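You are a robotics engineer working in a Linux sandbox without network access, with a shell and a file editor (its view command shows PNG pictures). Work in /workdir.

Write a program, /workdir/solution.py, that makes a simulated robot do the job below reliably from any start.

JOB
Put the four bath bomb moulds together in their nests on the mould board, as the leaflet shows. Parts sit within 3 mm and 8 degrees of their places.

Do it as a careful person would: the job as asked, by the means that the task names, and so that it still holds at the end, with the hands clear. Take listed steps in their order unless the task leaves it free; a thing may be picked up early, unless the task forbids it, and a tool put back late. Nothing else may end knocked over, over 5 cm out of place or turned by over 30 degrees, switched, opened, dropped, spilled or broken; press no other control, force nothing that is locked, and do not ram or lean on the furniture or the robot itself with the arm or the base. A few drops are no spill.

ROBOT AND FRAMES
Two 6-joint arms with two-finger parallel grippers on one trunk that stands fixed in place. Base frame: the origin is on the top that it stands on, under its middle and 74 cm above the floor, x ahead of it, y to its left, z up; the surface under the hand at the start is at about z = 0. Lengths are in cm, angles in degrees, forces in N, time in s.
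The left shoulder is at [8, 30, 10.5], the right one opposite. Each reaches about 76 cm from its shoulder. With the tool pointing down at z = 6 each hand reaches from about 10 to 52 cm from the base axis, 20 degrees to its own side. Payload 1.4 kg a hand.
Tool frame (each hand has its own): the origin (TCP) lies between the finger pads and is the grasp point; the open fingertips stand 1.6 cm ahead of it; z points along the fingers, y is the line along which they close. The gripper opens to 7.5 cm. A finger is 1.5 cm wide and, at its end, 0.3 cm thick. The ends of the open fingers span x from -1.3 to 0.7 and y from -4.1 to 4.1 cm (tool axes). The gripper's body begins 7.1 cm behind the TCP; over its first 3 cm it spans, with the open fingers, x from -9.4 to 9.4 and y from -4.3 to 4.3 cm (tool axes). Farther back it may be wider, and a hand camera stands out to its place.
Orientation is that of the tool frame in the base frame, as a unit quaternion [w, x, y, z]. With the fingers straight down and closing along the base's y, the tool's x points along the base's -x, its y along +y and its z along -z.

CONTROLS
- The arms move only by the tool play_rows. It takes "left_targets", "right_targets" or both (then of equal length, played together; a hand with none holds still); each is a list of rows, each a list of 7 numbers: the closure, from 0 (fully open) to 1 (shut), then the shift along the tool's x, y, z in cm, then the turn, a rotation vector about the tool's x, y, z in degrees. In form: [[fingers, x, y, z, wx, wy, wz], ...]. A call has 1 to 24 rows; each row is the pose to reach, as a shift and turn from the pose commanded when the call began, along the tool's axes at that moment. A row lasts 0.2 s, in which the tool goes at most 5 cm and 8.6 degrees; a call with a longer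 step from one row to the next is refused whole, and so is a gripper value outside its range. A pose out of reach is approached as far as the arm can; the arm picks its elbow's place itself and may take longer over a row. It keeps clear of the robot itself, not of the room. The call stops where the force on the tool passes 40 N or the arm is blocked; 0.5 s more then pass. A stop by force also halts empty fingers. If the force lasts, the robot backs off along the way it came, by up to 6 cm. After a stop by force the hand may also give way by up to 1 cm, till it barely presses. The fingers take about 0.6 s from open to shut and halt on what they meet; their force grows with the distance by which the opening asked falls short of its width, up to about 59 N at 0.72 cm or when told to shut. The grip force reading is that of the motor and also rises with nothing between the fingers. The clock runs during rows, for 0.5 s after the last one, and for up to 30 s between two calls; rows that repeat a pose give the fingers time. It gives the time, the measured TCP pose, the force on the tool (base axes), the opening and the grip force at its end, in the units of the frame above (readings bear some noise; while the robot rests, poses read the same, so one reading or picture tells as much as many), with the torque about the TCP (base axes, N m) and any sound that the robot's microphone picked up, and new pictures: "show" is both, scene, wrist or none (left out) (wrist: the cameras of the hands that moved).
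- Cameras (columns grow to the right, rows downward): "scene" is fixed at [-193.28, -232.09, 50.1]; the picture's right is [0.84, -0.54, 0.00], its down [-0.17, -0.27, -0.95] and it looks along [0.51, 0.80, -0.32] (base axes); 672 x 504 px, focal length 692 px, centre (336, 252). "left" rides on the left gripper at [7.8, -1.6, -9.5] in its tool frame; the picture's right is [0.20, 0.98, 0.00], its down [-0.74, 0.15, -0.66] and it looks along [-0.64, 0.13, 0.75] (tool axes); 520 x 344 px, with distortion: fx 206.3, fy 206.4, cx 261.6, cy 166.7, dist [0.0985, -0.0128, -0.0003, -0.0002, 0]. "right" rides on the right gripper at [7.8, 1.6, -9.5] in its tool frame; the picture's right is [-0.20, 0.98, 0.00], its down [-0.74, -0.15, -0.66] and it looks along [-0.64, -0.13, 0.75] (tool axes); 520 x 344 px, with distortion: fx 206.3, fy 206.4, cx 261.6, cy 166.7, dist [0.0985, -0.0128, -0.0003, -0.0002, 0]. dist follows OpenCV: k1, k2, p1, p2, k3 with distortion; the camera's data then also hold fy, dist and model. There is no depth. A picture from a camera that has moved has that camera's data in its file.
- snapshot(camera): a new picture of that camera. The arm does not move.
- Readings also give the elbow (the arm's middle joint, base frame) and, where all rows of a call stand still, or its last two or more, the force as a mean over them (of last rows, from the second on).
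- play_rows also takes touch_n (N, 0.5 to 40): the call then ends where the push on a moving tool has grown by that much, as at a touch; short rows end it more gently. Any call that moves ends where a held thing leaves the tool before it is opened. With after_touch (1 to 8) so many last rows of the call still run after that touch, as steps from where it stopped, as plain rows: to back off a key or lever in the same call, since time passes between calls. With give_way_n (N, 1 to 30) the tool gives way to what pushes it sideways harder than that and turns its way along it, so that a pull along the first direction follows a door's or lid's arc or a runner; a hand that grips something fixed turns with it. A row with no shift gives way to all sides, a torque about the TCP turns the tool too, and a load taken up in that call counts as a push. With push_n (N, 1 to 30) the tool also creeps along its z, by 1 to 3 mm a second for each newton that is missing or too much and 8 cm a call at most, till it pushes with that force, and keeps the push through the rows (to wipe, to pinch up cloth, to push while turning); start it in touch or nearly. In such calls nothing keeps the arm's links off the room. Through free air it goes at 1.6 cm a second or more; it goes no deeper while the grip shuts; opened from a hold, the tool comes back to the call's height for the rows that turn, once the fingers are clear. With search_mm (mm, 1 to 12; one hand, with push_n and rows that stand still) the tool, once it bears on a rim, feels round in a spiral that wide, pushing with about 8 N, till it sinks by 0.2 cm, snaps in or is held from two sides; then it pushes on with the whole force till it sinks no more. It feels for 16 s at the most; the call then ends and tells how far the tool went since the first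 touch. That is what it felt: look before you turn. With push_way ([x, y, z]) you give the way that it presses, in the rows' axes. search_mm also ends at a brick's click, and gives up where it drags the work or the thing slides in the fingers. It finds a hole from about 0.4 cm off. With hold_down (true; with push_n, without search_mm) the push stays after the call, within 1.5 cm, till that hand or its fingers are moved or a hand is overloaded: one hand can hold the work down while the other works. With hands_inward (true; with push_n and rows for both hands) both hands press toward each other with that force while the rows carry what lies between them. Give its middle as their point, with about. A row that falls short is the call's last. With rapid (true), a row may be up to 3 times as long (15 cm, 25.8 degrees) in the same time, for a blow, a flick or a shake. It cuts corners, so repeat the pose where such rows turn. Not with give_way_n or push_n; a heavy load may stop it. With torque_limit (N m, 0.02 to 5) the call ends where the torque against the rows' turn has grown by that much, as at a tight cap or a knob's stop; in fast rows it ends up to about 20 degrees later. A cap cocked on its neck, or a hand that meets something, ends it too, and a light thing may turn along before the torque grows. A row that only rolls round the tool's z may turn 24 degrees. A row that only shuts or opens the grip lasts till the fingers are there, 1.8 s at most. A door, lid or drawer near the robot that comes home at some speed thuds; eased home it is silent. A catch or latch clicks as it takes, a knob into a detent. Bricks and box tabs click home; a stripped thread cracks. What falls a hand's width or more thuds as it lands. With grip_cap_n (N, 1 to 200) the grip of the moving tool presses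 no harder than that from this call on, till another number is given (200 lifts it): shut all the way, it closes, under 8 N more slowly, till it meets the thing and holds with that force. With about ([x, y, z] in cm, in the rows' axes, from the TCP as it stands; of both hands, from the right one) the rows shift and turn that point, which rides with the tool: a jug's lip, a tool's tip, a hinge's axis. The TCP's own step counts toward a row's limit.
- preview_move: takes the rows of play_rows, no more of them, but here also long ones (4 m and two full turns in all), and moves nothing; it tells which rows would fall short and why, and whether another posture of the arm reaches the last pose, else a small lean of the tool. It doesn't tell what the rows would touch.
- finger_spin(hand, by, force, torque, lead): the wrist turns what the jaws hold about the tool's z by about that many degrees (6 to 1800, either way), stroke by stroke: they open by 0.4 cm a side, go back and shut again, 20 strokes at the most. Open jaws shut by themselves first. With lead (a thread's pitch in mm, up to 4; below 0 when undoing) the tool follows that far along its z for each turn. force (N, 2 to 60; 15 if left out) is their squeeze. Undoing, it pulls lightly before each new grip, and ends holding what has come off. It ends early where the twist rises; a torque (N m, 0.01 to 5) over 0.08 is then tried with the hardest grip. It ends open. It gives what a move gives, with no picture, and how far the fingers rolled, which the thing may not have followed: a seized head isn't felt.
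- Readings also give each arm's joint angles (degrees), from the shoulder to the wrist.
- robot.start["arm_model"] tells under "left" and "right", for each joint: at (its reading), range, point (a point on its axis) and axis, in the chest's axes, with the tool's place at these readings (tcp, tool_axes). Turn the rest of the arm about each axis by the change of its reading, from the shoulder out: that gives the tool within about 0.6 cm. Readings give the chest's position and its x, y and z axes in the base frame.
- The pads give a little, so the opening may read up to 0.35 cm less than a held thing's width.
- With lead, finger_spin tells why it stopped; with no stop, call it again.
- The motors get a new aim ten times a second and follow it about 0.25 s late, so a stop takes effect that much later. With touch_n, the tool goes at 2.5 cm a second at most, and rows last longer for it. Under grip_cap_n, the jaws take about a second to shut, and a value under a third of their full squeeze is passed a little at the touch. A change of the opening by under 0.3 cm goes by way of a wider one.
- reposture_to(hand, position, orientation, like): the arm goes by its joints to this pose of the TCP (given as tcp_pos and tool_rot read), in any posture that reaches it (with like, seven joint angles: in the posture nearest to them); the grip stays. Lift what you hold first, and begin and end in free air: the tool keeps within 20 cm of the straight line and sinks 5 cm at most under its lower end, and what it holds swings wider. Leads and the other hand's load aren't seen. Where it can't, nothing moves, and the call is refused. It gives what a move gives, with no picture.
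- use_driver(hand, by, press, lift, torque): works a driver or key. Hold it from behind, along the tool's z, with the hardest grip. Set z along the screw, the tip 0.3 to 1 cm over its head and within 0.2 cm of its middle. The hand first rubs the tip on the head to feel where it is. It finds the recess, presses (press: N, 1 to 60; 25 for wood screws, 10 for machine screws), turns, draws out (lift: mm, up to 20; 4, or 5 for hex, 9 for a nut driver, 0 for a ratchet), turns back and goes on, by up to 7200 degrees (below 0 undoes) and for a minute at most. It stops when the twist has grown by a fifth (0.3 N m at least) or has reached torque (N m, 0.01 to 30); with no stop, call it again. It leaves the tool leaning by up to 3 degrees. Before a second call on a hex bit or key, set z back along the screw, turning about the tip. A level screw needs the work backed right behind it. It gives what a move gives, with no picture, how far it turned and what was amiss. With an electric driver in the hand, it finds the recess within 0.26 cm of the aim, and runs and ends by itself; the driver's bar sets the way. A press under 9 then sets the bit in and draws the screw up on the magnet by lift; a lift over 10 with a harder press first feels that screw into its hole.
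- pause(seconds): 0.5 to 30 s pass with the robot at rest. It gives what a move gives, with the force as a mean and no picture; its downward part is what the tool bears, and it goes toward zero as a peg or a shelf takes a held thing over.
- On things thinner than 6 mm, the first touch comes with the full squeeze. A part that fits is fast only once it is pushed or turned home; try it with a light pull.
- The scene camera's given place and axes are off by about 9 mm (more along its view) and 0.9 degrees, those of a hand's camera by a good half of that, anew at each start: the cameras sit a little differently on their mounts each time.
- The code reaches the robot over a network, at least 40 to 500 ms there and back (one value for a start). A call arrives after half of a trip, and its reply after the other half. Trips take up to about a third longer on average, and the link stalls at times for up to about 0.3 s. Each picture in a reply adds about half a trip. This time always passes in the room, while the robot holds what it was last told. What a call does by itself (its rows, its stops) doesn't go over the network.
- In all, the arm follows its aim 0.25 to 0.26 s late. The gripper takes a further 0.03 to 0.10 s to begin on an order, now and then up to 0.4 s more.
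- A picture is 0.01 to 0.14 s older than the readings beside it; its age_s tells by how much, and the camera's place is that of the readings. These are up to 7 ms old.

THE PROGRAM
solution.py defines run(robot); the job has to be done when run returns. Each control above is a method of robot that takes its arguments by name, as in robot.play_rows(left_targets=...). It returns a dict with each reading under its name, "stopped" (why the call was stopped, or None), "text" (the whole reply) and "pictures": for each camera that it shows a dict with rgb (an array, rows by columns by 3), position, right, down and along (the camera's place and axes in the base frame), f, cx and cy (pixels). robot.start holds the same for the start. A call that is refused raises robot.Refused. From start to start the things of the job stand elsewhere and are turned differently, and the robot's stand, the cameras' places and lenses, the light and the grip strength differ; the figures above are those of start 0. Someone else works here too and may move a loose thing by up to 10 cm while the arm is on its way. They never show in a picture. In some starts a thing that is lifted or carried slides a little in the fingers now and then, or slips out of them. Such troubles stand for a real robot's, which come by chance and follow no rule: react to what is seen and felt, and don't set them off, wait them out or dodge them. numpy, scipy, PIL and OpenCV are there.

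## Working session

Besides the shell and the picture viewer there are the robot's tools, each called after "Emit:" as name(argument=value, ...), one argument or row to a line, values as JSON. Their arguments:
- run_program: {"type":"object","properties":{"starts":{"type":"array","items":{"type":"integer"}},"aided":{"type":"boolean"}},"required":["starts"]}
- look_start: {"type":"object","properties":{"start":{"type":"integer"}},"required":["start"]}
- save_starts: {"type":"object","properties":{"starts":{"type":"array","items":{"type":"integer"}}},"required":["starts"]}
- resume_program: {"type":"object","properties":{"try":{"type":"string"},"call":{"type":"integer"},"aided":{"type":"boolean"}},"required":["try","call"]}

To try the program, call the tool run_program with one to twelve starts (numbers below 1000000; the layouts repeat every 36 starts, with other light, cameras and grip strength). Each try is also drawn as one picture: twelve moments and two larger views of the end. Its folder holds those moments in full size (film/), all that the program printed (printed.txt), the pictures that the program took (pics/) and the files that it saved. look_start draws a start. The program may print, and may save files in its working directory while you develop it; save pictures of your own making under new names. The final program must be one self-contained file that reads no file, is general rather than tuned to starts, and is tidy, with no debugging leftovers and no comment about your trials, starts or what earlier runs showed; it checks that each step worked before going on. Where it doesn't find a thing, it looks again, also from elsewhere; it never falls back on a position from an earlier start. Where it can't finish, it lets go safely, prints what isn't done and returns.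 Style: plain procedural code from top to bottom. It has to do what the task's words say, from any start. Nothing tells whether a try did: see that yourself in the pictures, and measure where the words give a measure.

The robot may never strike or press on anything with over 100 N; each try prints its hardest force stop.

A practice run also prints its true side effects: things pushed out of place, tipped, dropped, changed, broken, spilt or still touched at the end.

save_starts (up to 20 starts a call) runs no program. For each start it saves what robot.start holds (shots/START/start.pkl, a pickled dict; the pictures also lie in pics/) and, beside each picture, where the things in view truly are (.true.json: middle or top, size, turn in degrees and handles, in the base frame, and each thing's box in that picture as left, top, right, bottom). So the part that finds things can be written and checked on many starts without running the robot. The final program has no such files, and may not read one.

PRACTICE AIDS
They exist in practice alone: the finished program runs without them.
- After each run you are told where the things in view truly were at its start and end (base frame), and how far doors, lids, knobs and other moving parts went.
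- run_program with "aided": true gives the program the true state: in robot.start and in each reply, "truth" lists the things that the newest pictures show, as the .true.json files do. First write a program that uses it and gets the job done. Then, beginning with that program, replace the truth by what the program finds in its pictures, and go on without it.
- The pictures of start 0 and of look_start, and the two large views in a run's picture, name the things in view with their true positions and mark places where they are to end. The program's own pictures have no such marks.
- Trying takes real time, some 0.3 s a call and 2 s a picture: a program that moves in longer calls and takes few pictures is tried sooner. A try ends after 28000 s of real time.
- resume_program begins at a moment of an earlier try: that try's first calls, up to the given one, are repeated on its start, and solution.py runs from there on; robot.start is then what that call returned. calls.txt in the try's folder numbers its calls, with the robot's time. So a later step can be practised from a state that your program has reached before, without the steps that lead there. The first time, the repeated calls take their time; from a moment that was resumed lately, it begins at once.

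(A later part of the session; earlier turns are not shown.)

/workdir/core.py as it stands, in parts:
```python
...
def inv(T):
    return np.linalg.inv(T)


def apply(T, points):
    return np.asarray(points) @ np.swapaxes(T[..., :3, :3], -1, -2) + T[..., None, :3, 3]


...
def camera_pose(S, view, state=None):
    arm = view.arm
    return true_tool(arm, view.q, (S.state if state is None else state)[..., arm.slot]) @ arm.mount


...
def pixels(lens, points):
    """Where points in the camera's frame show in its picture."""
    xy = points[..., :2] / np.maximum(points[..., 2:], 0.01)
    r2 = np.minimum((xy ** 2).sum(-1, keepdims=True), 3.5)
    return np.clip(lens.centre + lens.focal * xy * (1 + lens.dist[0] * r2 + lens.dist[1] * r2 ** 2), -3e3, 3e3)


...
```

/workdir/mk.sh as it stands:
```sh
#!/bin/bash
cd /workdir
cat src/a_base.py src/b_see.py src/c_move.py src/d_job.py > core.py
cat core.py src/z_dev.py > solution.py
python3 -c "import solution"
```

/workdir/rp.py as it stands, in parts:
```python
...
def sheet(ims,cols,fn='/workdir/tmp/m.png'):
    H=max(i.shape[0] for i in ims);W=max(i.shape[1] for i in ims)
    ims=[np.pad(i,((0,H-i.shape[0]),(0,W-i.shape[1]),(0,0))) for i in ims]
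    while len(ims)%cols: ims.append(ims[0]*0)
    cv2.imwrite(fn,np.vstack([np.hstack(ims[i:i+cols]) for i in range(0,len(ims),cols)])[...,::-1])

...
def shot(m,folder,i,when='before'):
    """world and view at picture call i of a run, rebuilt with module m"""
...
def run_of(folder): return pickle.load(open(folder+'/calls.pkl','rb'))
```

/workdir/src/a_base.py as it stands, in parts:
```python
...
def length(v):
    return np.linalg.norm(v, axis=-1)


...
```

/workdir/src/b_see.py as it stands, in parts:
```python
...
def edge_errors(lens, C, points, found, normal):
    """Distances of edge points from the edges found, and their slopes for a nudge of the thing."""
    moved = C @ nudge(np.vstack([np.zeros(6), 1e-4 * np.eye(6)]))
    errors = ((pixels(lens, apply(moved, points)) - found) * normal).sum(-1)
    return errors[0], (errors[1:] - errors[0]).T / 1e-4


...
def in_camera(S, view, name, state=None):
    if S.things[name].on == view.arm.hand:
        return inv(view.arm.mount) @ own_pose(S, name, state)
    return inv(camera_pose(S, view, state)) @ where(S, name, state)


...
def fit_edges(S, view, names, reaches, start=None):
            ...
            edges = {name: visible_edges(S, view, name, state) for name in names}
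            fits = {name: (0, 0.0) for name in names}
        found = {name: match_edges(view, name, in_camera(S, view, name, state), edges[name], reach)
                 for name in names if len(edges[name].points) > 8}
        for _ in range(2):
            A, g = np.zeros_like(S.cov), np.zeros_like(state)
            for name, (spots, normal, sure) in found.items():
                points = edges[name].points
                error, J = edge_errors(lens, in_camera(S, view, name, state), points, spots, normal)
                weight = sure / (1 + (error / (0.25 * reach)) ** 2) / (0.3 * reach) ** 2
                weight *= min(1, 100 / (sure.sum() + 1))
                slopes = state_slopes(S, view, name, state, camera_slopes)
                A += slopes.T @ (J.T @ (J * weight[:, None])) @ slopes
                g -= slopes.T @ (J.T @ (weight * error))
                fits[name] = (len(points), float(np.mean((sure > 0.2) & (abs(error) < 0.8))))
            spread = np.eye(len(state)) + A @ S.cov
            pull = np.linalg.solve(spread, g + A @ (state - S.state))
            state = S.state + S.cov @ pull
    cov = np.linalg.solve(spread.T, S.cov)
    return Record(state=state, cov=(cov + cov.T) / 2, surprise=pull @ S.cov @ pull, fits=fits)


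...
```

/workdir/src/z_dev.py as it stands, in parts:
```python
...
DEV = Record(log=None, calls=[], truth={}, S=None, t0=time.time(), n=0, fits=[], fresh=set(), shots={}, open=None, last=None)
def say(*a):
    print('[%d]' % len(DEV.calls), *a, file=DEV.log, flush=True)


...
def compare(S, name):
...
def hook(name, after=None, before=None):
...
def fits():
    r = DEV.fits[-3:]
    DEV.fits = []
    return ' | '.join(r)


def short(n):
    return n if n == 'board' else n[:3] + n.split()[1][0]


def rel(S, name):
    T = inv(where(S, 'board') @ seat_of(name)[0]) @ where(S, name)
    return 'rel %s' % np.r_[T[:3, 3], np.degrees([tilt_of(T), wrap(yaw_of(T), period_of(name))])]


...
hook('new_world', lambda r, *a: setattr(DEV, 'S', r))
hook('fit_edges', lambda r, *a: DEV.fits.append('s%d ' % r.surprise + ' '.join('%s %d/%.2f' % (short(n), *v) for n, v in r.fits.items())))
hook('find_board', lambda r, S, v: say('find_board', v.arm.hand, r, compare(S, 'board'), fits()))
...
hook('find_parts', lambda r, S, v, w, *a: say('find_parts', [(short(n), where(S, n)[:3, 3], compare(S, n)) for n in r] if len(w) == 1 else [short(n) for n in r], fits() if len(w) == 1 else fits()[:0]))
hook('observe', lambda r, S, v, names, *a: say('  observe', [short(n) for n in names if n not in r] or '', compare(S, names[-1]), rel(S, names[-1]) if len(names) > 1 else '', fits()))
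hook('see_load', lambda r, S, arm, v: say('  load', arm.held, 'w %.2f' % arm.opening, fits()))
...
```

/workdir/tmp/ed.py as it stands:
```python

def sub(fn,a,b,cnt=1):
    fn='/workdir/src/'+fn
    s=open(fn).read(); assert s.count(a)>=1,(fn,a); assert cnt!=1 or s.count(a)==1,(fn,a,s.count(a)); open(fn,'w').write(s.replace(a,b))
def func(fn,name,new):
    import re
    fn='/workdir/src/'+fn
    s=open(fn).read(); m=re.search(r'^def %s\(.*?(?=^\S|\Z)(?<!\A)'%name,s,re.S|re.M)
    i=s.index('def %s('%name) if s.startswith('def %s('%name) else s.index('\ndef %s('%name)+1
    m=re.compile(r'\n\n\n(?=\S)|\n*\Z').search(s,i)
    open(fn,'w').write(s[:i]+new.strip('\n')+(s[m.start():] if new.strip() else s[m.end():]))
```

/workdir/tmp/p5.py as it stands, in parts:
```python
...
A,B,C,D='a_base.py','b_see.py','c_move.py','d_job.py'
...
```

```bash
cd /workdir/tmp; cat > p4.py <<'E'
from ed import *
sub('b_see.py','''                error, J = edge_errors(lens, in_camera(S, view, name, state), points, spots, normal)
''','''                C = in_camera(S, view, name, state)
                error, J = edge_errors(lens, C, points, spots, normal)
''')
sub('b_see.py','''                fits[name] = (len(points), float(np.mean((sure > 0.2) & (abs(error) < 0.8))))''','''                close = abs(error) < 0.6 + 5 / length(C[:3, 3])
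                fits[name] = (len(points), float(np.mean(close & (sure > 0.2))))''')
sub('z_dev.py',"""hook('fit_edges', lambda r, *a: DEV.fits.append('s%d ' % r.surprise + ' '.join('%s %d/%.2f' % (short(n), *v) for n, v in r.fits.items())))""","""hook('fit_edges', lambda r, *a: DEV.fits.append('s%d ' % r.surprise + ' '.join('%s %d/%d' % (short(n), v[0], 100 * v[1]) for n, v in r.fits.items() if v[0] >= 25)))""")
sub('z_dev.py',"""say('  observe', [short(n) for n in names if n not in r] or '', compare(S, names[-1]), rel(S, names[-1]) if len(names) > 1 else '', fits()))""","""say('  obs', '' if r else 'NONE', compare(S, names[-1]), rel(S, names[-1]) if len(names) > 1 else '', ' | '.join(dict.fromkeys(fits().split(' | ')))))""")
E
python3 p4.py; cd ..; ./mk.sh; cat > lg.sh <<'E'
#!/bin/bash
# lg.sh run from to [pattern]
grep -v "find_board\|find_parts \[\]" /workdir/runs/$1*/log.txt | awk -F'[][]' -v a=${2:-0} -v b=${3:-99999} '$2>=a && $2<=b' | grep -E "${4:-.}" | sed 's/  */ /g; s/\([ [-]\)0\./\1./g' | cut -c1-${W:-170}
E
chmod +x lg.sh
```

```text
(no output)
```

Emit:
run_program(
  starts=[9],
  aided=true,
)

```text
start 9: the program ran to its end; ended at 2745 s after 1008 calls; force stops 0; side effects: none; picture: runs/013_start9/film.png
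truly, at the start (base frame, cm): mould board middle [33.4, 1.0, 0.9], turned -90.0 degrees; heart mould base middle [15.0, 31.8, 0.7], turned -109.0 degrees; heart mould sleeve middle [26.7, -29.4, 2.6], turned -50.0 degrees; heart mould plunger middle [12.3, -11.5, 2.7], turned 15.0 degrees; star mould base middle [35.2, -22.9, 1.1], turned -33.0 degrees; star mould sleeve middle [51.7, 29.8, 2.2], turned 8.0 degrees; star mould plunger middle [31.6, 40.0, 2.7], turned -145.0 degrees; round mould plunger middle [16.0, -3.3, 2.7], turned 117.0 degrees; hexagon mould cup middle [31.7, -41.4, 2.2], turned -5.0 degrees; hexagon mould plunger middle [35.7, 28.2, 3.1], turned 56.0 degrees; sleeve pan middle [32.4, 24.5, 0.6], turned -90.0 degrees; plunger pan middle [32.4, -22.5, 0.6], turned -90.0 degrees; red hose plug middle [37.2, 46.0, 4.5], turned -90.0 degrees; blue hose plug middle [37.2, 51.5, 4.5], turned -90.0 degrees; mould leaflet middle [52.9, 1.0, 13.3], turned -90.0 degrees; red air hose middle [24.1, 55.0, 1.1]
truly, at the end (base frame, cm): mould board middle [33.4, 1.0, 0.9], turned -90.0 degrees; heart mould plunger middle [12.3, -11.5, 2.7], turned 15.0 degrees; star mould plunger middle [31.6, 40.0, 2.7], turned -145.0 degrees; round mould cup middle [26.0, 32.2, 2.6], turned 10.0 degrees; round mould plunger middle [16.0, -3.3, 2.7], turned 117.0 degrees; hexagon mould cup middle [32.9, -37.6, 2.5], turned -122.0 degrees; hexagon mould plunger middle [35.7, 28.2, 3.1], turned 56.0 degrees; red air hose middle [24.1, 55.0, 1.1]; blue air hose middle [27.6, 55.5, 1.5]; red hose plug middle [37.2, 46.0, 4.5], turned -90.0 degrees; blue hose plug middle [37.2, 51.5, 4.5], turned -90.0 degrees; blue hose plug middle [37.2, 59.5, 4.5], turned -90.0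 degrees; red hose plug middle [37.2, 64.0, 4.5], turned -90.0 degrees; yellow hose plug middle [37.2, 68.5, 4.5], turned -90.0 degrees; yellow air hose middle [26.4, 72.5, 1.4]; sleeve pan middle [32.4, 24.5, 0.6], turned -90.0 degrees
hexagon cup: the right arm stopped: stopped in row 9 (right hand): the held thing left the tool; the commanded pose is now the measured one
hexagon cup: the hexagon cup is not to be seen
hexagon cup: the hexagon cup is not to be seen
hexagon cup: the hexagon cup is not to be seen
hexagon cup: the hexagon cup is not to be seen
hexagon cup: the hexagon cup is not to be seen
hexagon cup: the hexagon cup is not to be seen
hexagon cup: the hexagon cup is not to be seen
hexagon cup: the hexagon cup is not to be seen
hexagon cup: the hexagon cup is not to be seen
hexagon cup: the hexagon cup is not to be seen
hexagon cup: the hexagon cup is not to be seen
[48] MOVED heart mould sleeve [26.7, -29.4, 2.6] -50.0 -> [28.8, -27.1, 2.6] -52.0 0
[205] STOPPED stopped in row 9 (right hand): the held thing left the tool; the commanded pose is now the measured one
done 4 calls 1008 real 3124 cpu 198
```

```bash
cd /workdir; ./lg.sh 013 40 215 "PLAN|SEATED|TROUBLE|MOVED|STOP|TEXT|GUARD|load|SEARCH"; python3 - <<'E'
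import rp,numpy as np,core as m
np.set_printoptions(precision=2,suppress=True,linewidth=200)
D=rp.run_of('runs/013_start9')
for i in range(199,209):
    n,k,r=D['calls'][i-1]
    print(i,n,len(k.get('right_targets',[])),r.get('time'),r.get('right_tcp_pos'),r.get('right_grip_width'),[l for l in r['text'].split('\n') if 'sound' in l.lower() or 'thud' in l])
seen=None
for k,sh in D['shots'].items():
    t=sh['truth'].get('hexagon mould cup')
    if t and k>190 and (t['centre'],t['tilt'])!=seen: seen=(t['centre'],t['tilt']);print(k,t)
E
```

```text
[48] MOVED heart mould sleeve [26.7, -29.4, 2.6] -50.0 -> [28.8, -27.1, 2.6] -52.0 0
[48] PLAN star base right cost .35 slack 0 polar [14.02 29.99 2.8 8.19 21.02] rest None
[58] load star base w 4.56 s0 stab 71/80 | s0 stab 72/79
[70] SEATED star base rel [-.07 -.03 .09 .39 -.19]
[73] GUARD [15 16 17] 18
[76] PLAN heart base left cost 8.79 slack 0 polar [ 10.58 8.31 2.42 38.63 -10. ] rest [17.5 14.66]
[87] load heart base w 4.35 s0 heab 62/91 | s1 heab 62/90
[90] load heart base w 4.35 s0 heab 62/91 | s0 heab 62/90
[97] PLAN heart base left cost .98 slack 0 polar [-55.6 19.43 2.43 66.45 20.92] rest None
[105] load heart base w 4.08 s0 heab 55/94 | s0 heab 55/92
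[123] SEATED heart base rel [-.12 .04 .08 .11 -.31]
[125] PLAN star sleeve left cost 1.88 slack 0 polar [ 1.1 45.15 4.02 26.68 6.95] rest None
[133] load star sleeve w 5.44 s0 stas 119/96 | s0 stas 119/97
[156] SEATED star sleeve rel [-.04 -.01 .01 .57 .32]
[159] PLAN heart sleeve left cost 2.63 slack 0 polar [-69.74 62.68 4.15 22.35 41.98] rest None
[162] PLAN heart sleeve left cost 2.49 slack 0 polar [-67.37 60.95 4.42 18.65 41.99] rest None
[171] load heart sleeve w 4.93 s0 heas 86/91 | s0 heas 86/90
[191] SEATED heart sleeve rel [-.04 .01 .07 .42 .35]
[195] PLAN hexagon cup right cost 1.15 slack 0 polar [-22.05 28.96 3.85 18.55 34.9 ] rest None
[204] load hexagon cup w 5.00 s0 hexc 86/97 | s0 hexc 86/97
[205] STOPPED stopped in row 9 (right hand): the held thing left the tool; the commanded pose is now the measured one
[205] TROUBLE Trouble('the right arm stopped: stopped in row 9 (right hand): the held thing left the tool; the commanded pose is now the measured one') 7 ['put_in_place',
[206] SEARCH
199 play_rows 7 367.6 [31.39, -40.92, 3.29] 7.34 []
200 play_rows 2 368.7 [31.46, -40.81, 3.29] 7.34 []
201 play_rows 1 370.8 [31.49, -40.83, 3.34] 5.0 []
202 play_rows 1 371.7 [31.49, -40.83, 3.34] 5.0 []
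203 play_rows 5 373.5 [31.38, -40.71, 5.23] 5.0 []
204 play_rows 1 374.4 [31.38, -40.71, 5.23] 5.0 []
205 play_rows 19 377.1 [28.79, -32.53, 12.38] 0.85 []
206 play_rows 1 378.0 [28.8, -32.56, 12.39] 0.07 []
207 play_rows 8 380.7 [23.92, -24.11, 17.54] 0.07 []
208 reposture_to 0 381.6 [23.95, -24.05, 17.93] 0.07 []
191 {'name': 'hexagon mould cup', 'centre': [31.7, -41.4, 2.2], 'size': [5.8, 5.1, 4.4], 'yaw': -5.0, 'tilt': 0, 'foot_top_z': [0.0, 4.4]}
204 {'name': 'hexagon mould cup', 'centre': [31.5, -41.3, 4.1], 'size': [5.8, 5.1, 4.4], 'yaw': -5.0, 'tilt': 0, 'foot_top_z': [1.9, 6.3]}
209 {'name': 'hexagon mould cup', 'centre': [32.9, -37.6, 2.5], 'size': [5.8, 5.1, 4.4], 'yaw': -122.0, 'tilt': 90, 'foot_top_z': [-1.3, 6.3]}
```

```bash
cd /workdir; export OMP_NUM_THREADS=1; rm -f tmp/m.png; python3 - <<'E'
import core as m,rp,numpy as np,cv2
f='runs/013_start9';D=rp.run_of(f);ims=[];ks=[]
for k,sh in D['shots'].items():
    if k<206 or k>300 or 'hexagon mould cup' not in sh['truth']: continue
    S,v=rp.shot(m,f,k,'after');X=m.apply(m.inv(m.camera_pose(S,v)),[(32.9,-37.6,2.5)])[0]
    if X[2]<3: continue
    c=m.pixels(v.arm.lens,X);ks.append((k,v.arm.hand[0],round(float(m.length(X)))))
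    ims.append(cv2.resize(cv2.getRectSubPix(v.rgb,(100,100),tuple(map(float,c))),None,fx=2.5,fy=2.5,interpolation=cv2.INTER_CUBIC)[::-1,::-1])
print(ks);rp.sheet(ims[:10],5)
E
```

```text
[(209, 'r', 34), (211, 'r', 28), (213, 'r', 36), (215, 'r', 25), (217, 'r', 27), (220, 'l', 66), (222, 'l', 46), (224, 'l', 62), (229, 'r', 26), (231, 'r', 39), (235, 'l', 85), (239, 'r', 21), (242, 'r', 25), (248, 'l', 77), (254, 'r', 35), (264, 'l', 42), (272, 'r', 22), (276, 'l', 75), (278, 'l', 94), (281, 'r', 28), (284, 'l', 66), (286, 'l', 58), (292, 'r', 29), (294, 'r', 46), (296, 'r', 28), (300, 'l', 85)]
```

View /workdir/tmp/m.png

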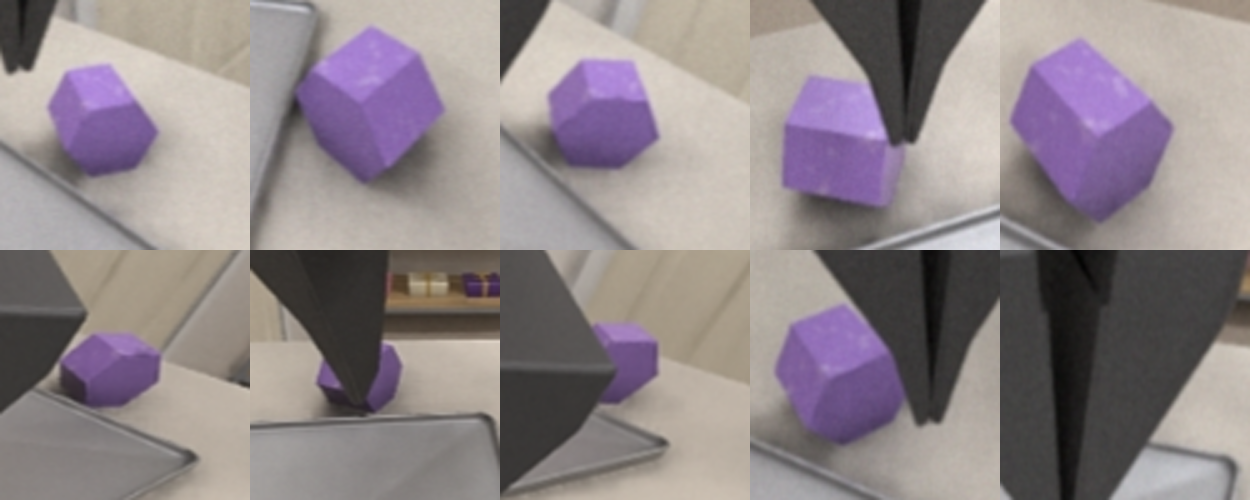

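```bash
cd /workdir; ls; wc -l src/*.py; cat mk.sh; cat src/a_base.py
```

```text
cal1.py
cal2.py
cal3.py
cal4.py
calf.py
cam.py
core.py
dg.py
e1.py
e2.py
e3.py
e4.py
e5.py
err1.py
geo.py
hue.py
kin.py
lay.py
leaf.py
lg.sh
mk.sh
mont.py
ov.py
pics
rp.py
runs
shape.py
shots
solution.py
src
start0
t1.py
tab.py
tmp
v.py
  347 src/a_base.py
  566 src/b_see.py
  423 src/c_move.py
  475 src/d_job.py
  142 src/z_dev.py
 1953 total
#!/bin/bash
cd /workdir
cat src/a_base.py src/b_see.py src/c_move.py src/d_job.py > core.py
cat core.py src/z_dev.py > solution.py
python3 -c "import solution"
"""Put the four bath bomb moulds together in their nests on the mould board.

The hand cameras find the board, the leaflet and the parts. One Kalman filter, fed by
fitting the known shapes to the picture edges, holds where they are and how each arm's
readings are off. Each part is lined up with its place by sight, lowered and checked.
Lengths are in cm, angles in radians, poses are 4 x 4 matrices.
"""
import re
from itertools import product
from types import SimpleNamespace as Record

import cv2
import numpy as np
from numpy import radians as rad
from scipy.spatial import ConvexHull
from scipy.spatial.transform import Rotation

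HANDS = ("left", "right")
ORDER = ("star base", "heart base", "star sleeve", "heart sleeve", "hexagon cup", "round cup",
         "hexagon plunger", "round plunger", "star plunger", "heart plunger")

# The moulds, as seen from above with the board upright as in the leaflet.
HEART_HALF = np.array([(0.177, -2.159), (2.181, 0.138), (2.396, 0.754), (2.297, 1.414),
                       (1.873, 1.923), (1.241, 2.159), (0.569, 2.026)])
NEST = {"heart": (-4.31, 4.225), "star": (4.31, 4.3), "round": (-4.31, -4.035), "hexagon": (4.32, -4.015)}
SYMMETRY = {"heart": 1, "star": 5, "round": 12, "hexagon": 6}
HUE = {"heart": (-24, 15), "star": (46, 20), "round": (184, 22), "hexagon": (-98, 22)}
HEIGHT = {"base": 1.4, "sleeve": 4.4, "cup": 4.4, "plunger": 5.4}
BOARD_TOP, RIM_TOP, TRAY_FLOOR = 1.2, 1.7, 0.4

# The coloured drawings on the leaflet: to the left of its middle, and up along its face.
LEAFLET_TILT = rad(30)
DRAWINGS = {
    "heart": [(1.5, 26.9), (-8.8, 26.9), (6.1, 22.9), (-4.2, 22.8), (16.4, 9.3), (4.1, 11.1), (-10.3, 9.9)],
    "star": [(5.7, 26.9), (-4.8, 26.9), (2.9, 22.0), (-7.5, 21.8), (13.1, 8.5), (-0.9, 9.8), (-15.4, 9.8)],
    "round": [(-19.2, 26.9), (-13.2, 21.0), (17.6, 6.6), (5.9, 7.6), (-10.3, 4.8)],
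    "hexagon": [(-15.1, 26.9), (-16.6, 20.2), (14.3, 5.8), (1.0, 6.4), (-15.4, 4.8)]}

# The arm and the gripper. A finger's y is counted outward from its pad.
UPPER_ARM, FOREARM, FOREARM_BEND, WRIST = 26.4, np.hypot(24.5, 6.0), np.arctan2(6.0, 24.5), 7.41
TOOL_OFFSET = np.array([4.4, 0.0, 16.63])
DOWN = np.diag([-1.0, 1.0, -1.0])
JOINT_LOW, JOINT_HIGH = rad([-135, -80, 20, -88, -88, -118]), rad([135, 118, 172, 88, 88, 118])
FRICTION = rad([0.12, 0.33, 0.27, 0.2, 0.25, 0.22])
FULL_OPENING, GRIP_FORCE = 7.5, 45
LEANS = (-35, -28, -20, -10, 0, 7, 14, 21, 28, 35, 42)
FINGER_EDGES = (([(0.666, 0.416, 0.935), (0.62, 0.787, -1.065), (0.68, 2.162, -4.565)], 1),
                ([(-1.036, 0.031, 0.935), (-2.833, 0.119, -1.065), (-4.924, 0.269, -3.365)], -1))
FINGER_HULL = np.array([(0.8, -0.03, 1.8), (-0.6, -0.03, 1.8), (0.8, 0.45, 1.8), (-0.6, 0.45, 1.8),
                        (0.8, -0.03, -7), (0.8, 3.0, -5.5), (-5.3, -0.03, -3.3), (-9.6, -0.03, -6),
                        (-9.6, 3.0, -6)])
FINGER_POINTS = np.array([(0.66, 0.3, 1.6), (-0.45, 0.3, 1.6), (0.65, 0.6, 0), (-1.8, 0.4, 0.1),
                          (0.65, 1.2, -2), (-3.3, 0.6, -1.6), (0.68, 2.2, -4.5), (-4.9, 1.0, -3.4),
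                          (-7.2, 1.8, -4.6), (0.68, 2.3, -6), (-4.4, 2.3, -5.4), (-9.4, 2.3, -5.6),
                          (-9.4, 0, -5.6), (-1.9, 2.3, -5.2), (-6.9, 2.3, -5.5), (-1.6, 1.5, -3)])
BODY_BALLS = np.array([(-7.4, 2.3, -8, 2.1), (-7.4, -2.3, -8, 2.1), (-1.3, 2.3, -8, 2.1),
                       (-1.3, -2.3, -8, 2.1), (-4.4, 0, -12, 3.2), (3, 0, -11, 1.5)])

# What the filter holds for an arm: joint offsets, sag, tool offset and a passing wobble.
WOBBLE = np.r_[[0.1] * 3, rad([0.3] * 3)]
ARM_SPREAD = np.r_[rad([2.5] * 6), rad([0.8] * 3), [0.2] * 3, rad([0.4] * 3), WOBBLE]


class Trouble(Exception):
    """A step did not work out."""


class Lost(Trouble):
    """A thing is no longer where it was."""


class NoWay(Trouble):
    """There is no clear path to a pose."""


# ---------------------------------------------------------------- poses

def turn(axis, angle):
    """Rotation matrices about a coordinate axis."""
    R = np.zeros(np.shape(angle) + (3, 3))
    i, j = (axis + 1) % 3, (axis + 2) % 3
    R[..., axis, axis] = 1
    R[..., i, i] = R[..., j, j] = np.cos(angle)
    R[..., j, i], R[..., i, j] = np.sin(angle), -np.sin(angle)
    return R


def vector(*parts):
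    return np.stack(np.broadcast_arrays(*parts), -1)


def pose(R=np.eye(3), t=(0, 0, 0)):
    T = np.zeros(np.broadcast_shapes(np.shape(R)[:-2], np.shape(t)[:-1]) + (4, 4))
    T[..., :3, :3], T[..., :3, 3], T[..., 3, 3] = R, t, 1
    return T


def flat(x, y, z, yaw=0.0):
    return pose(turn(2, yaw), vector(x, y, z))


def inv(T):
    return np.linalg.inv(T)


def apply(T, points):
    return np.asarray(points) @ np.swapaxes(T[..., :3, :3], -1, -2) + T[..., None, :3, 3]


def nudge(d):
    """The pose of a shift and a rotation vector."""
    d = np.array(d, float)
    R = Rotation.from_rotvec(d[..., 3:].reshape(-1, 3)).as_matrix()
    return pose(R.reshape(d.shape[:-1] + (3, 3)), d[..., :3])


def twist(T):
    """The shift and the rotation vector of a pose."""
    turned = Rotation.from_matrix(T[..., :3, :3].reshape(-1, 3, 3)).as_rotvec()
    return np.concatenate([T[..., :3, 3], turned.reshape(T.shape[:-2] + (3,))], -1)


def adjoint(T):
    """Maps a small nudge before T to the same nudge after T."""
    back = inv(T)
    R = back[:3, :3]
    return np.block([[R, np.cross(back[:3, 3], R.T).T], [np.zeros((3, 3)), R]])


def wrap(angle, period=2 * np.pi):
    return (angle + period / 2) % period - period / 2


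def yaw_of(T):
    return np.arctan2(T[..., 1, 0], T[..., 0, 0])


def tilt_of(T):
    return np.arccos(np.clip(T[..., 2, 2], -1, 1))


def length(v):
    return np.linalg.norm(v, axis=-1)


# ---------------------------------------------------------------- shapes

def normals(outline):
    side = np.roll(outline, -1, 0) - outline
    return side[:, ::-1] * [1, -1] / length(side)[:, None]


def grow(outline, by):
    n = normals(outline)
    m = np.roll(n, 1, 0)
    return outline + by * (n + m) / (1 + (n * m).sum(1))[:, None]


def polygon(radius, corners):
    a = np.arange(corners) * 2 * np.pi / corners
    return radius * vector(np.cos(a), np.sin(a))


def outline_of(family):
    if family == "heart":
        return np.vstack([HEART_HALF, [(0, 1.486)], HEART_HALF[::-1] * [-1, 1]])
    if family == "star":
        ray = np.array([(2.395, -0.256), (2.395, 0.256), (1.21, 0.879)])
        return np.vstack([ray @ turn(2, rad(90 + 72 * k))[:2, :2].T for k in range(5)])
    return polygon(2.349, 24) if family == "round" else polygon(2.499, 6)


def prisms_of(name):
    """A thing as prisms: outer outline, inner outline or None, bottom, top, and the bevels there."""
    if name == "board":
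        return [(grow(outline_of(f), 0.8) + at, grow(outline_of(f), 0.46) + at, BOARD_TOP, RIM_TOP, 0, 0.09)
                for f, at in NEST.items()]
    family, kind = name.split()
    outline = outline_of(family)
    if kind == "base":
        return [(grow(outline, 0.03), None, 0, HEIGHT[kind], 0.16, 0.16)]
    if kind == "plunger":
        at = (0, 0.13 if family == "heart" else 0)
        return [(grow(outline, 0.03), None, 0, 1.8, 0.05, 0.12), (polygon(0.9, 16) + at, None, 1.8, 3.93, 0, 0),
                (polygon(1.26, 16) + at, None, 3.93, HEIGHT[kind], 0.1, 0.1)]
    tube = [(grow(outline, 0.4), grow(outline, 0.1), 0, HEIGHT[kind], 0.03, 0.06)]
    return tube + [(grow(outline, 0.16), None, 0, HEIGHT["base"], 0, 0)] * (kind == "cup")


def walls_of(prisms, fat=0.0):
    walls = []
    for k, (outer, inner, low, high, *_) in enumerate(prisms):
        for ring in [grow(outer, fat)] + ([] if inner is None else [grow(inner, -fat)]):
            walls += [(*a, *b, low, high + fat, k) for a, b in zip(ring, np.roll(ring, -1, 0))]
    return np.array(walls)


def make_shape(name):
    """Points along a thing's edges, each with its direction, its two faces' normals and its bevel."""
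    prisms, rows = prisms_of(name), []
    for outer, inner, low, high, low_bevel, high_bevel in prisms:
        for ring in [outer] + ([] if inner is None else [inner[::-1]]):
            faces = np.c_[normals(ring), np.zeros(len(ring))]
            for i, (a, b) in enumerate(zip(ring, np.roll(ring, -1, 0))):
                edges = [((*a, low), (*b, low), (0, 0, -1), low_bevel),
                         ((*a, high), (*b, high), (0, 0, 1), high_bevel)]
                if ring is outer and np.cross(faces[i - 1], faces[i])[2] > 0:
                    edges.append(((*a, low), (*a, high), faces[i - 1], 0))
                for start, end, other, bevel in edges:
                    way = np.subtract(end, start)
                    count = max(1, round(length(way) / 0.3))
                    rows += [(start + way * (k + 0.5) / count, way / length(way), faces[i], other,
                              (bevel, inner is not None, ring is not outer)) for k in range(count)]
    points, ways, face, other, notes = np.array(rows, float).transpose(1, 0, 2)
    return Record(prisms=prisms, points=points, ways=ways, face=face, other=other, bevel=notes[:, :1],
                  thin=notes[:, 1] > 0, hollow=notes[:, 2] > 0,
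                  walls=walls_of(prisms), fat_walls=walls_of(prisms, 0.12))


SHAPES = {name: make_shape(name) for name in ("board",) + ORDER}


def family_of(name):
    return name.split()[0]


def kind_of(name):
    return name.split()[-1]


def hidden_by_walls(walls, eye, points):
    """Which points have a solid made of these walls between them and the eye."""
    d = eye - points
    side = walls[:, 2:4] - walls[:, :2]
    ax, ay = walls[:, 0] - points[:, :1], walls[:, 1] - points[:, 1:2]
    den = d[:, :1] * side[:, 1] - d[:, 1:2] * side[:, 0] + 1e-12
    t, s = (ax * side[:, 1] - ay * side[:, 0]) / den, (ax * d[:, 1:2] - ay * d[:, :1]) / den
    z, meets, near = points[:, 2:] + t * d[:, 2:], (s >= 0) & (s < 1), 0.03 / length(d)
    hidden = (meets & (t > near[:, None]) & (t < 1) & (z > walls[:, 4]) & (z < walls[:, 5])).any(1)
    for k in np.unique(walls[:, 6]):
        own = walls[:, 6] == k
        for level in walls[own][0, 4:6]:
            cap = (level - points[:, 2]) / (d[:, 2] + 1e-12)
            inside = (meets[:, own] & (t[:, own] > cap[:, None])).sum(1) % 2 == 1
            hidden |= (cap > near) & (cap < 1) & inside
    return hidden


def hidden_by_hull(corners, eye, points):
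    """Which points have the convex hull of these corners between them and the eye."""
    planes = ConvexHull(corners).equations
    start = planes[:, :3] @ eye + planes[:, 3]
    rate = (points - eye) @ planes[:, :3].T + 1e-12
    t = -start / rate
    return np.where(rate < 0, t, 0).max(1) < np.where(rate > 0, t, 1).min(1)


def box_corners(low, high):
    return np.array(list(product(*zip(low, high))), float)


def on_fingers(points, opening):
    """Points given for one finger, on both fingers in the tool frame."""
    one = points + vector(0, np.divide(opening, 2), 0)[..., None, :]
    return np.concatenate([one, one * (1, -1, 1)], -2)


def hidden_by_gripper(opening, eye, points):
    hulls = np.split(on_fingers(FINGER_HULL, opening), 2) + [box_corners((-10, -5, -20), (1, 5, -5.6))]
    return np.any([hidden_by_hull(hull, eye, points) for hull in hulls], 0)


def leaflet_boxes():
    """The leaflet's prop, its card and the press beside it, as convex corner sets in the leaflet's frame."""
    prop = [(x, y, z) for y in (-17, 17) for x, z in ((0, 0), (15.3, 26.5), (19.6, 26.5), (19.6, 0))]
    card = [(x + back, y, z) for y in (-21, 21) for x, z in ((0, 0), (15.3, 26.5)) for back in (0, 1.8)]
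    return [np.array(prop), np.array(card), box_corners((-8.4, 43, 0), (13, 150, 8)),
            box_corners((-2, 41.5, 0), (10, 150, 29))]


# ---------------------------------------------------------------- the arms

def hand_pose(position, yaw, lean):
    """Fingers down and closing level, leaning forward, with the camera looking along yaw."""
    return pose(turn(2, yaw) @ turn(1, -np.asarray(lean)) @ DOWN, position)


def arm_points(arm, q):
    """Shoulder, elbow, wrist joint and roll centre, and the tool's pose, for joint angles."""
    swing, shoulder, elbow, wrist, side, roll = np.moveaxis(q, -1, 0)

    def along(pitch):
        return vector(np.sin(pitch) * np.cos(swing), np.sin(pitch) * np.sin(swing), np.cos(pitch))

    points = [arm.base + 2 * along(np.pi / 2)]
    for link, pitch in ((UPPER_ARM, shoulder), (FOREARM, shoulder + elbow - FOREARM_BEND),
                        (WRIST, shoulder + elbow + wrist)):
        points.append(points[-1] + link * along(pitch))
    R = turn(2, swing) @ turn(1, pitch - np.pi) @ turn(0, side) @ turn(2, roll) @ DOWN
    return points, pose(R, points[-1] + R @ TOOL_OFFSET)


def forward(arm, q):
    return arm_points(arm, q)[1]


def inverse(arm, T):
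    """Joint angles for tool poses. Out of reach, the elbow comes out beyond its limit."""
    R = T[..., :3, :3]
    centre = T[..., :3, 3] - R @ TOOL_OFFSET - arm.base
    swing = np.arctan2(centre[..., 1], centre[..., 0])
    M = turn(2, -swing) @ R @ DOWN
    pitch = np.arctan2(M[..., 0, 2], M[..., 2, 2]) + np.pi
    out = length(centre[..., :2]) - 2 - WRIST * np.sin(pitch)
    up = centre[..., 2] - WRIST * np.cos(pitch)
    bend = np.arccos(np.clip((out ** 2 + up ** 2 - UPPER_ARM ** 2 - FOREARM ** 2)
                             / (2 * UPPER_ARM * FOREARM), -1, 1))
    shoulder = np.arctan2(out, up) - np.arctan2(FOREARM * np.sin(bend), UPPER_ARM + FOREARM * np.cos(bend))
    elbow = bend + FOREARM_BEND
    return vector(swing, shoulder, elbow, pitch - shoulder - elbow,
                  -np.arcsin(np.clip(M[..., 1, 2], -1, 1)), np.arctan2(M[..., 1, 0], M[..., 1, 1]))


def joint_error(arm, q, errors):
    """How far the joints stand from their readings: fixed offsets, and sag under the hand's weight."""
    points, T = arm_points(arm, q)
    weight = apply(T, [(-4, 0, -15)])[..., 0, :]
    outward = vector(np.cos(q[..., 0]), np.sin(q[..., 0]), 0)
    levers = vector(*[((weight - p) * outward).sum(-1) / 30 for p in points[:3]])
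    sag = errors[..., 6:9] * levers
    return errors[..., :6] + vector(0, sag[..., 0], sag[..., 1], sag[..., 2], 0, 0)


def true_tool(arm, q, errors):
    """Where the tool truly is at these joint readings."""
    return forward(arm, q + joint_error(arm, q, errors)) @ nudge(errors[..., 9:15] + errors[..., 15:21])


def joints_for(S, arm, T):
    """The joint readings at which the tool truly is at T."""
    errors = S.state[arm.slot]
    q = inverse(arm, T @ inv(nudge(errors[9:15] + errors[15:21])))
    return q - joint_error(arm, q - errors[:6], errors)


def tool_now(S, arm):
    return true_tool(arm, arm.q, S.state[arm.slot])
```

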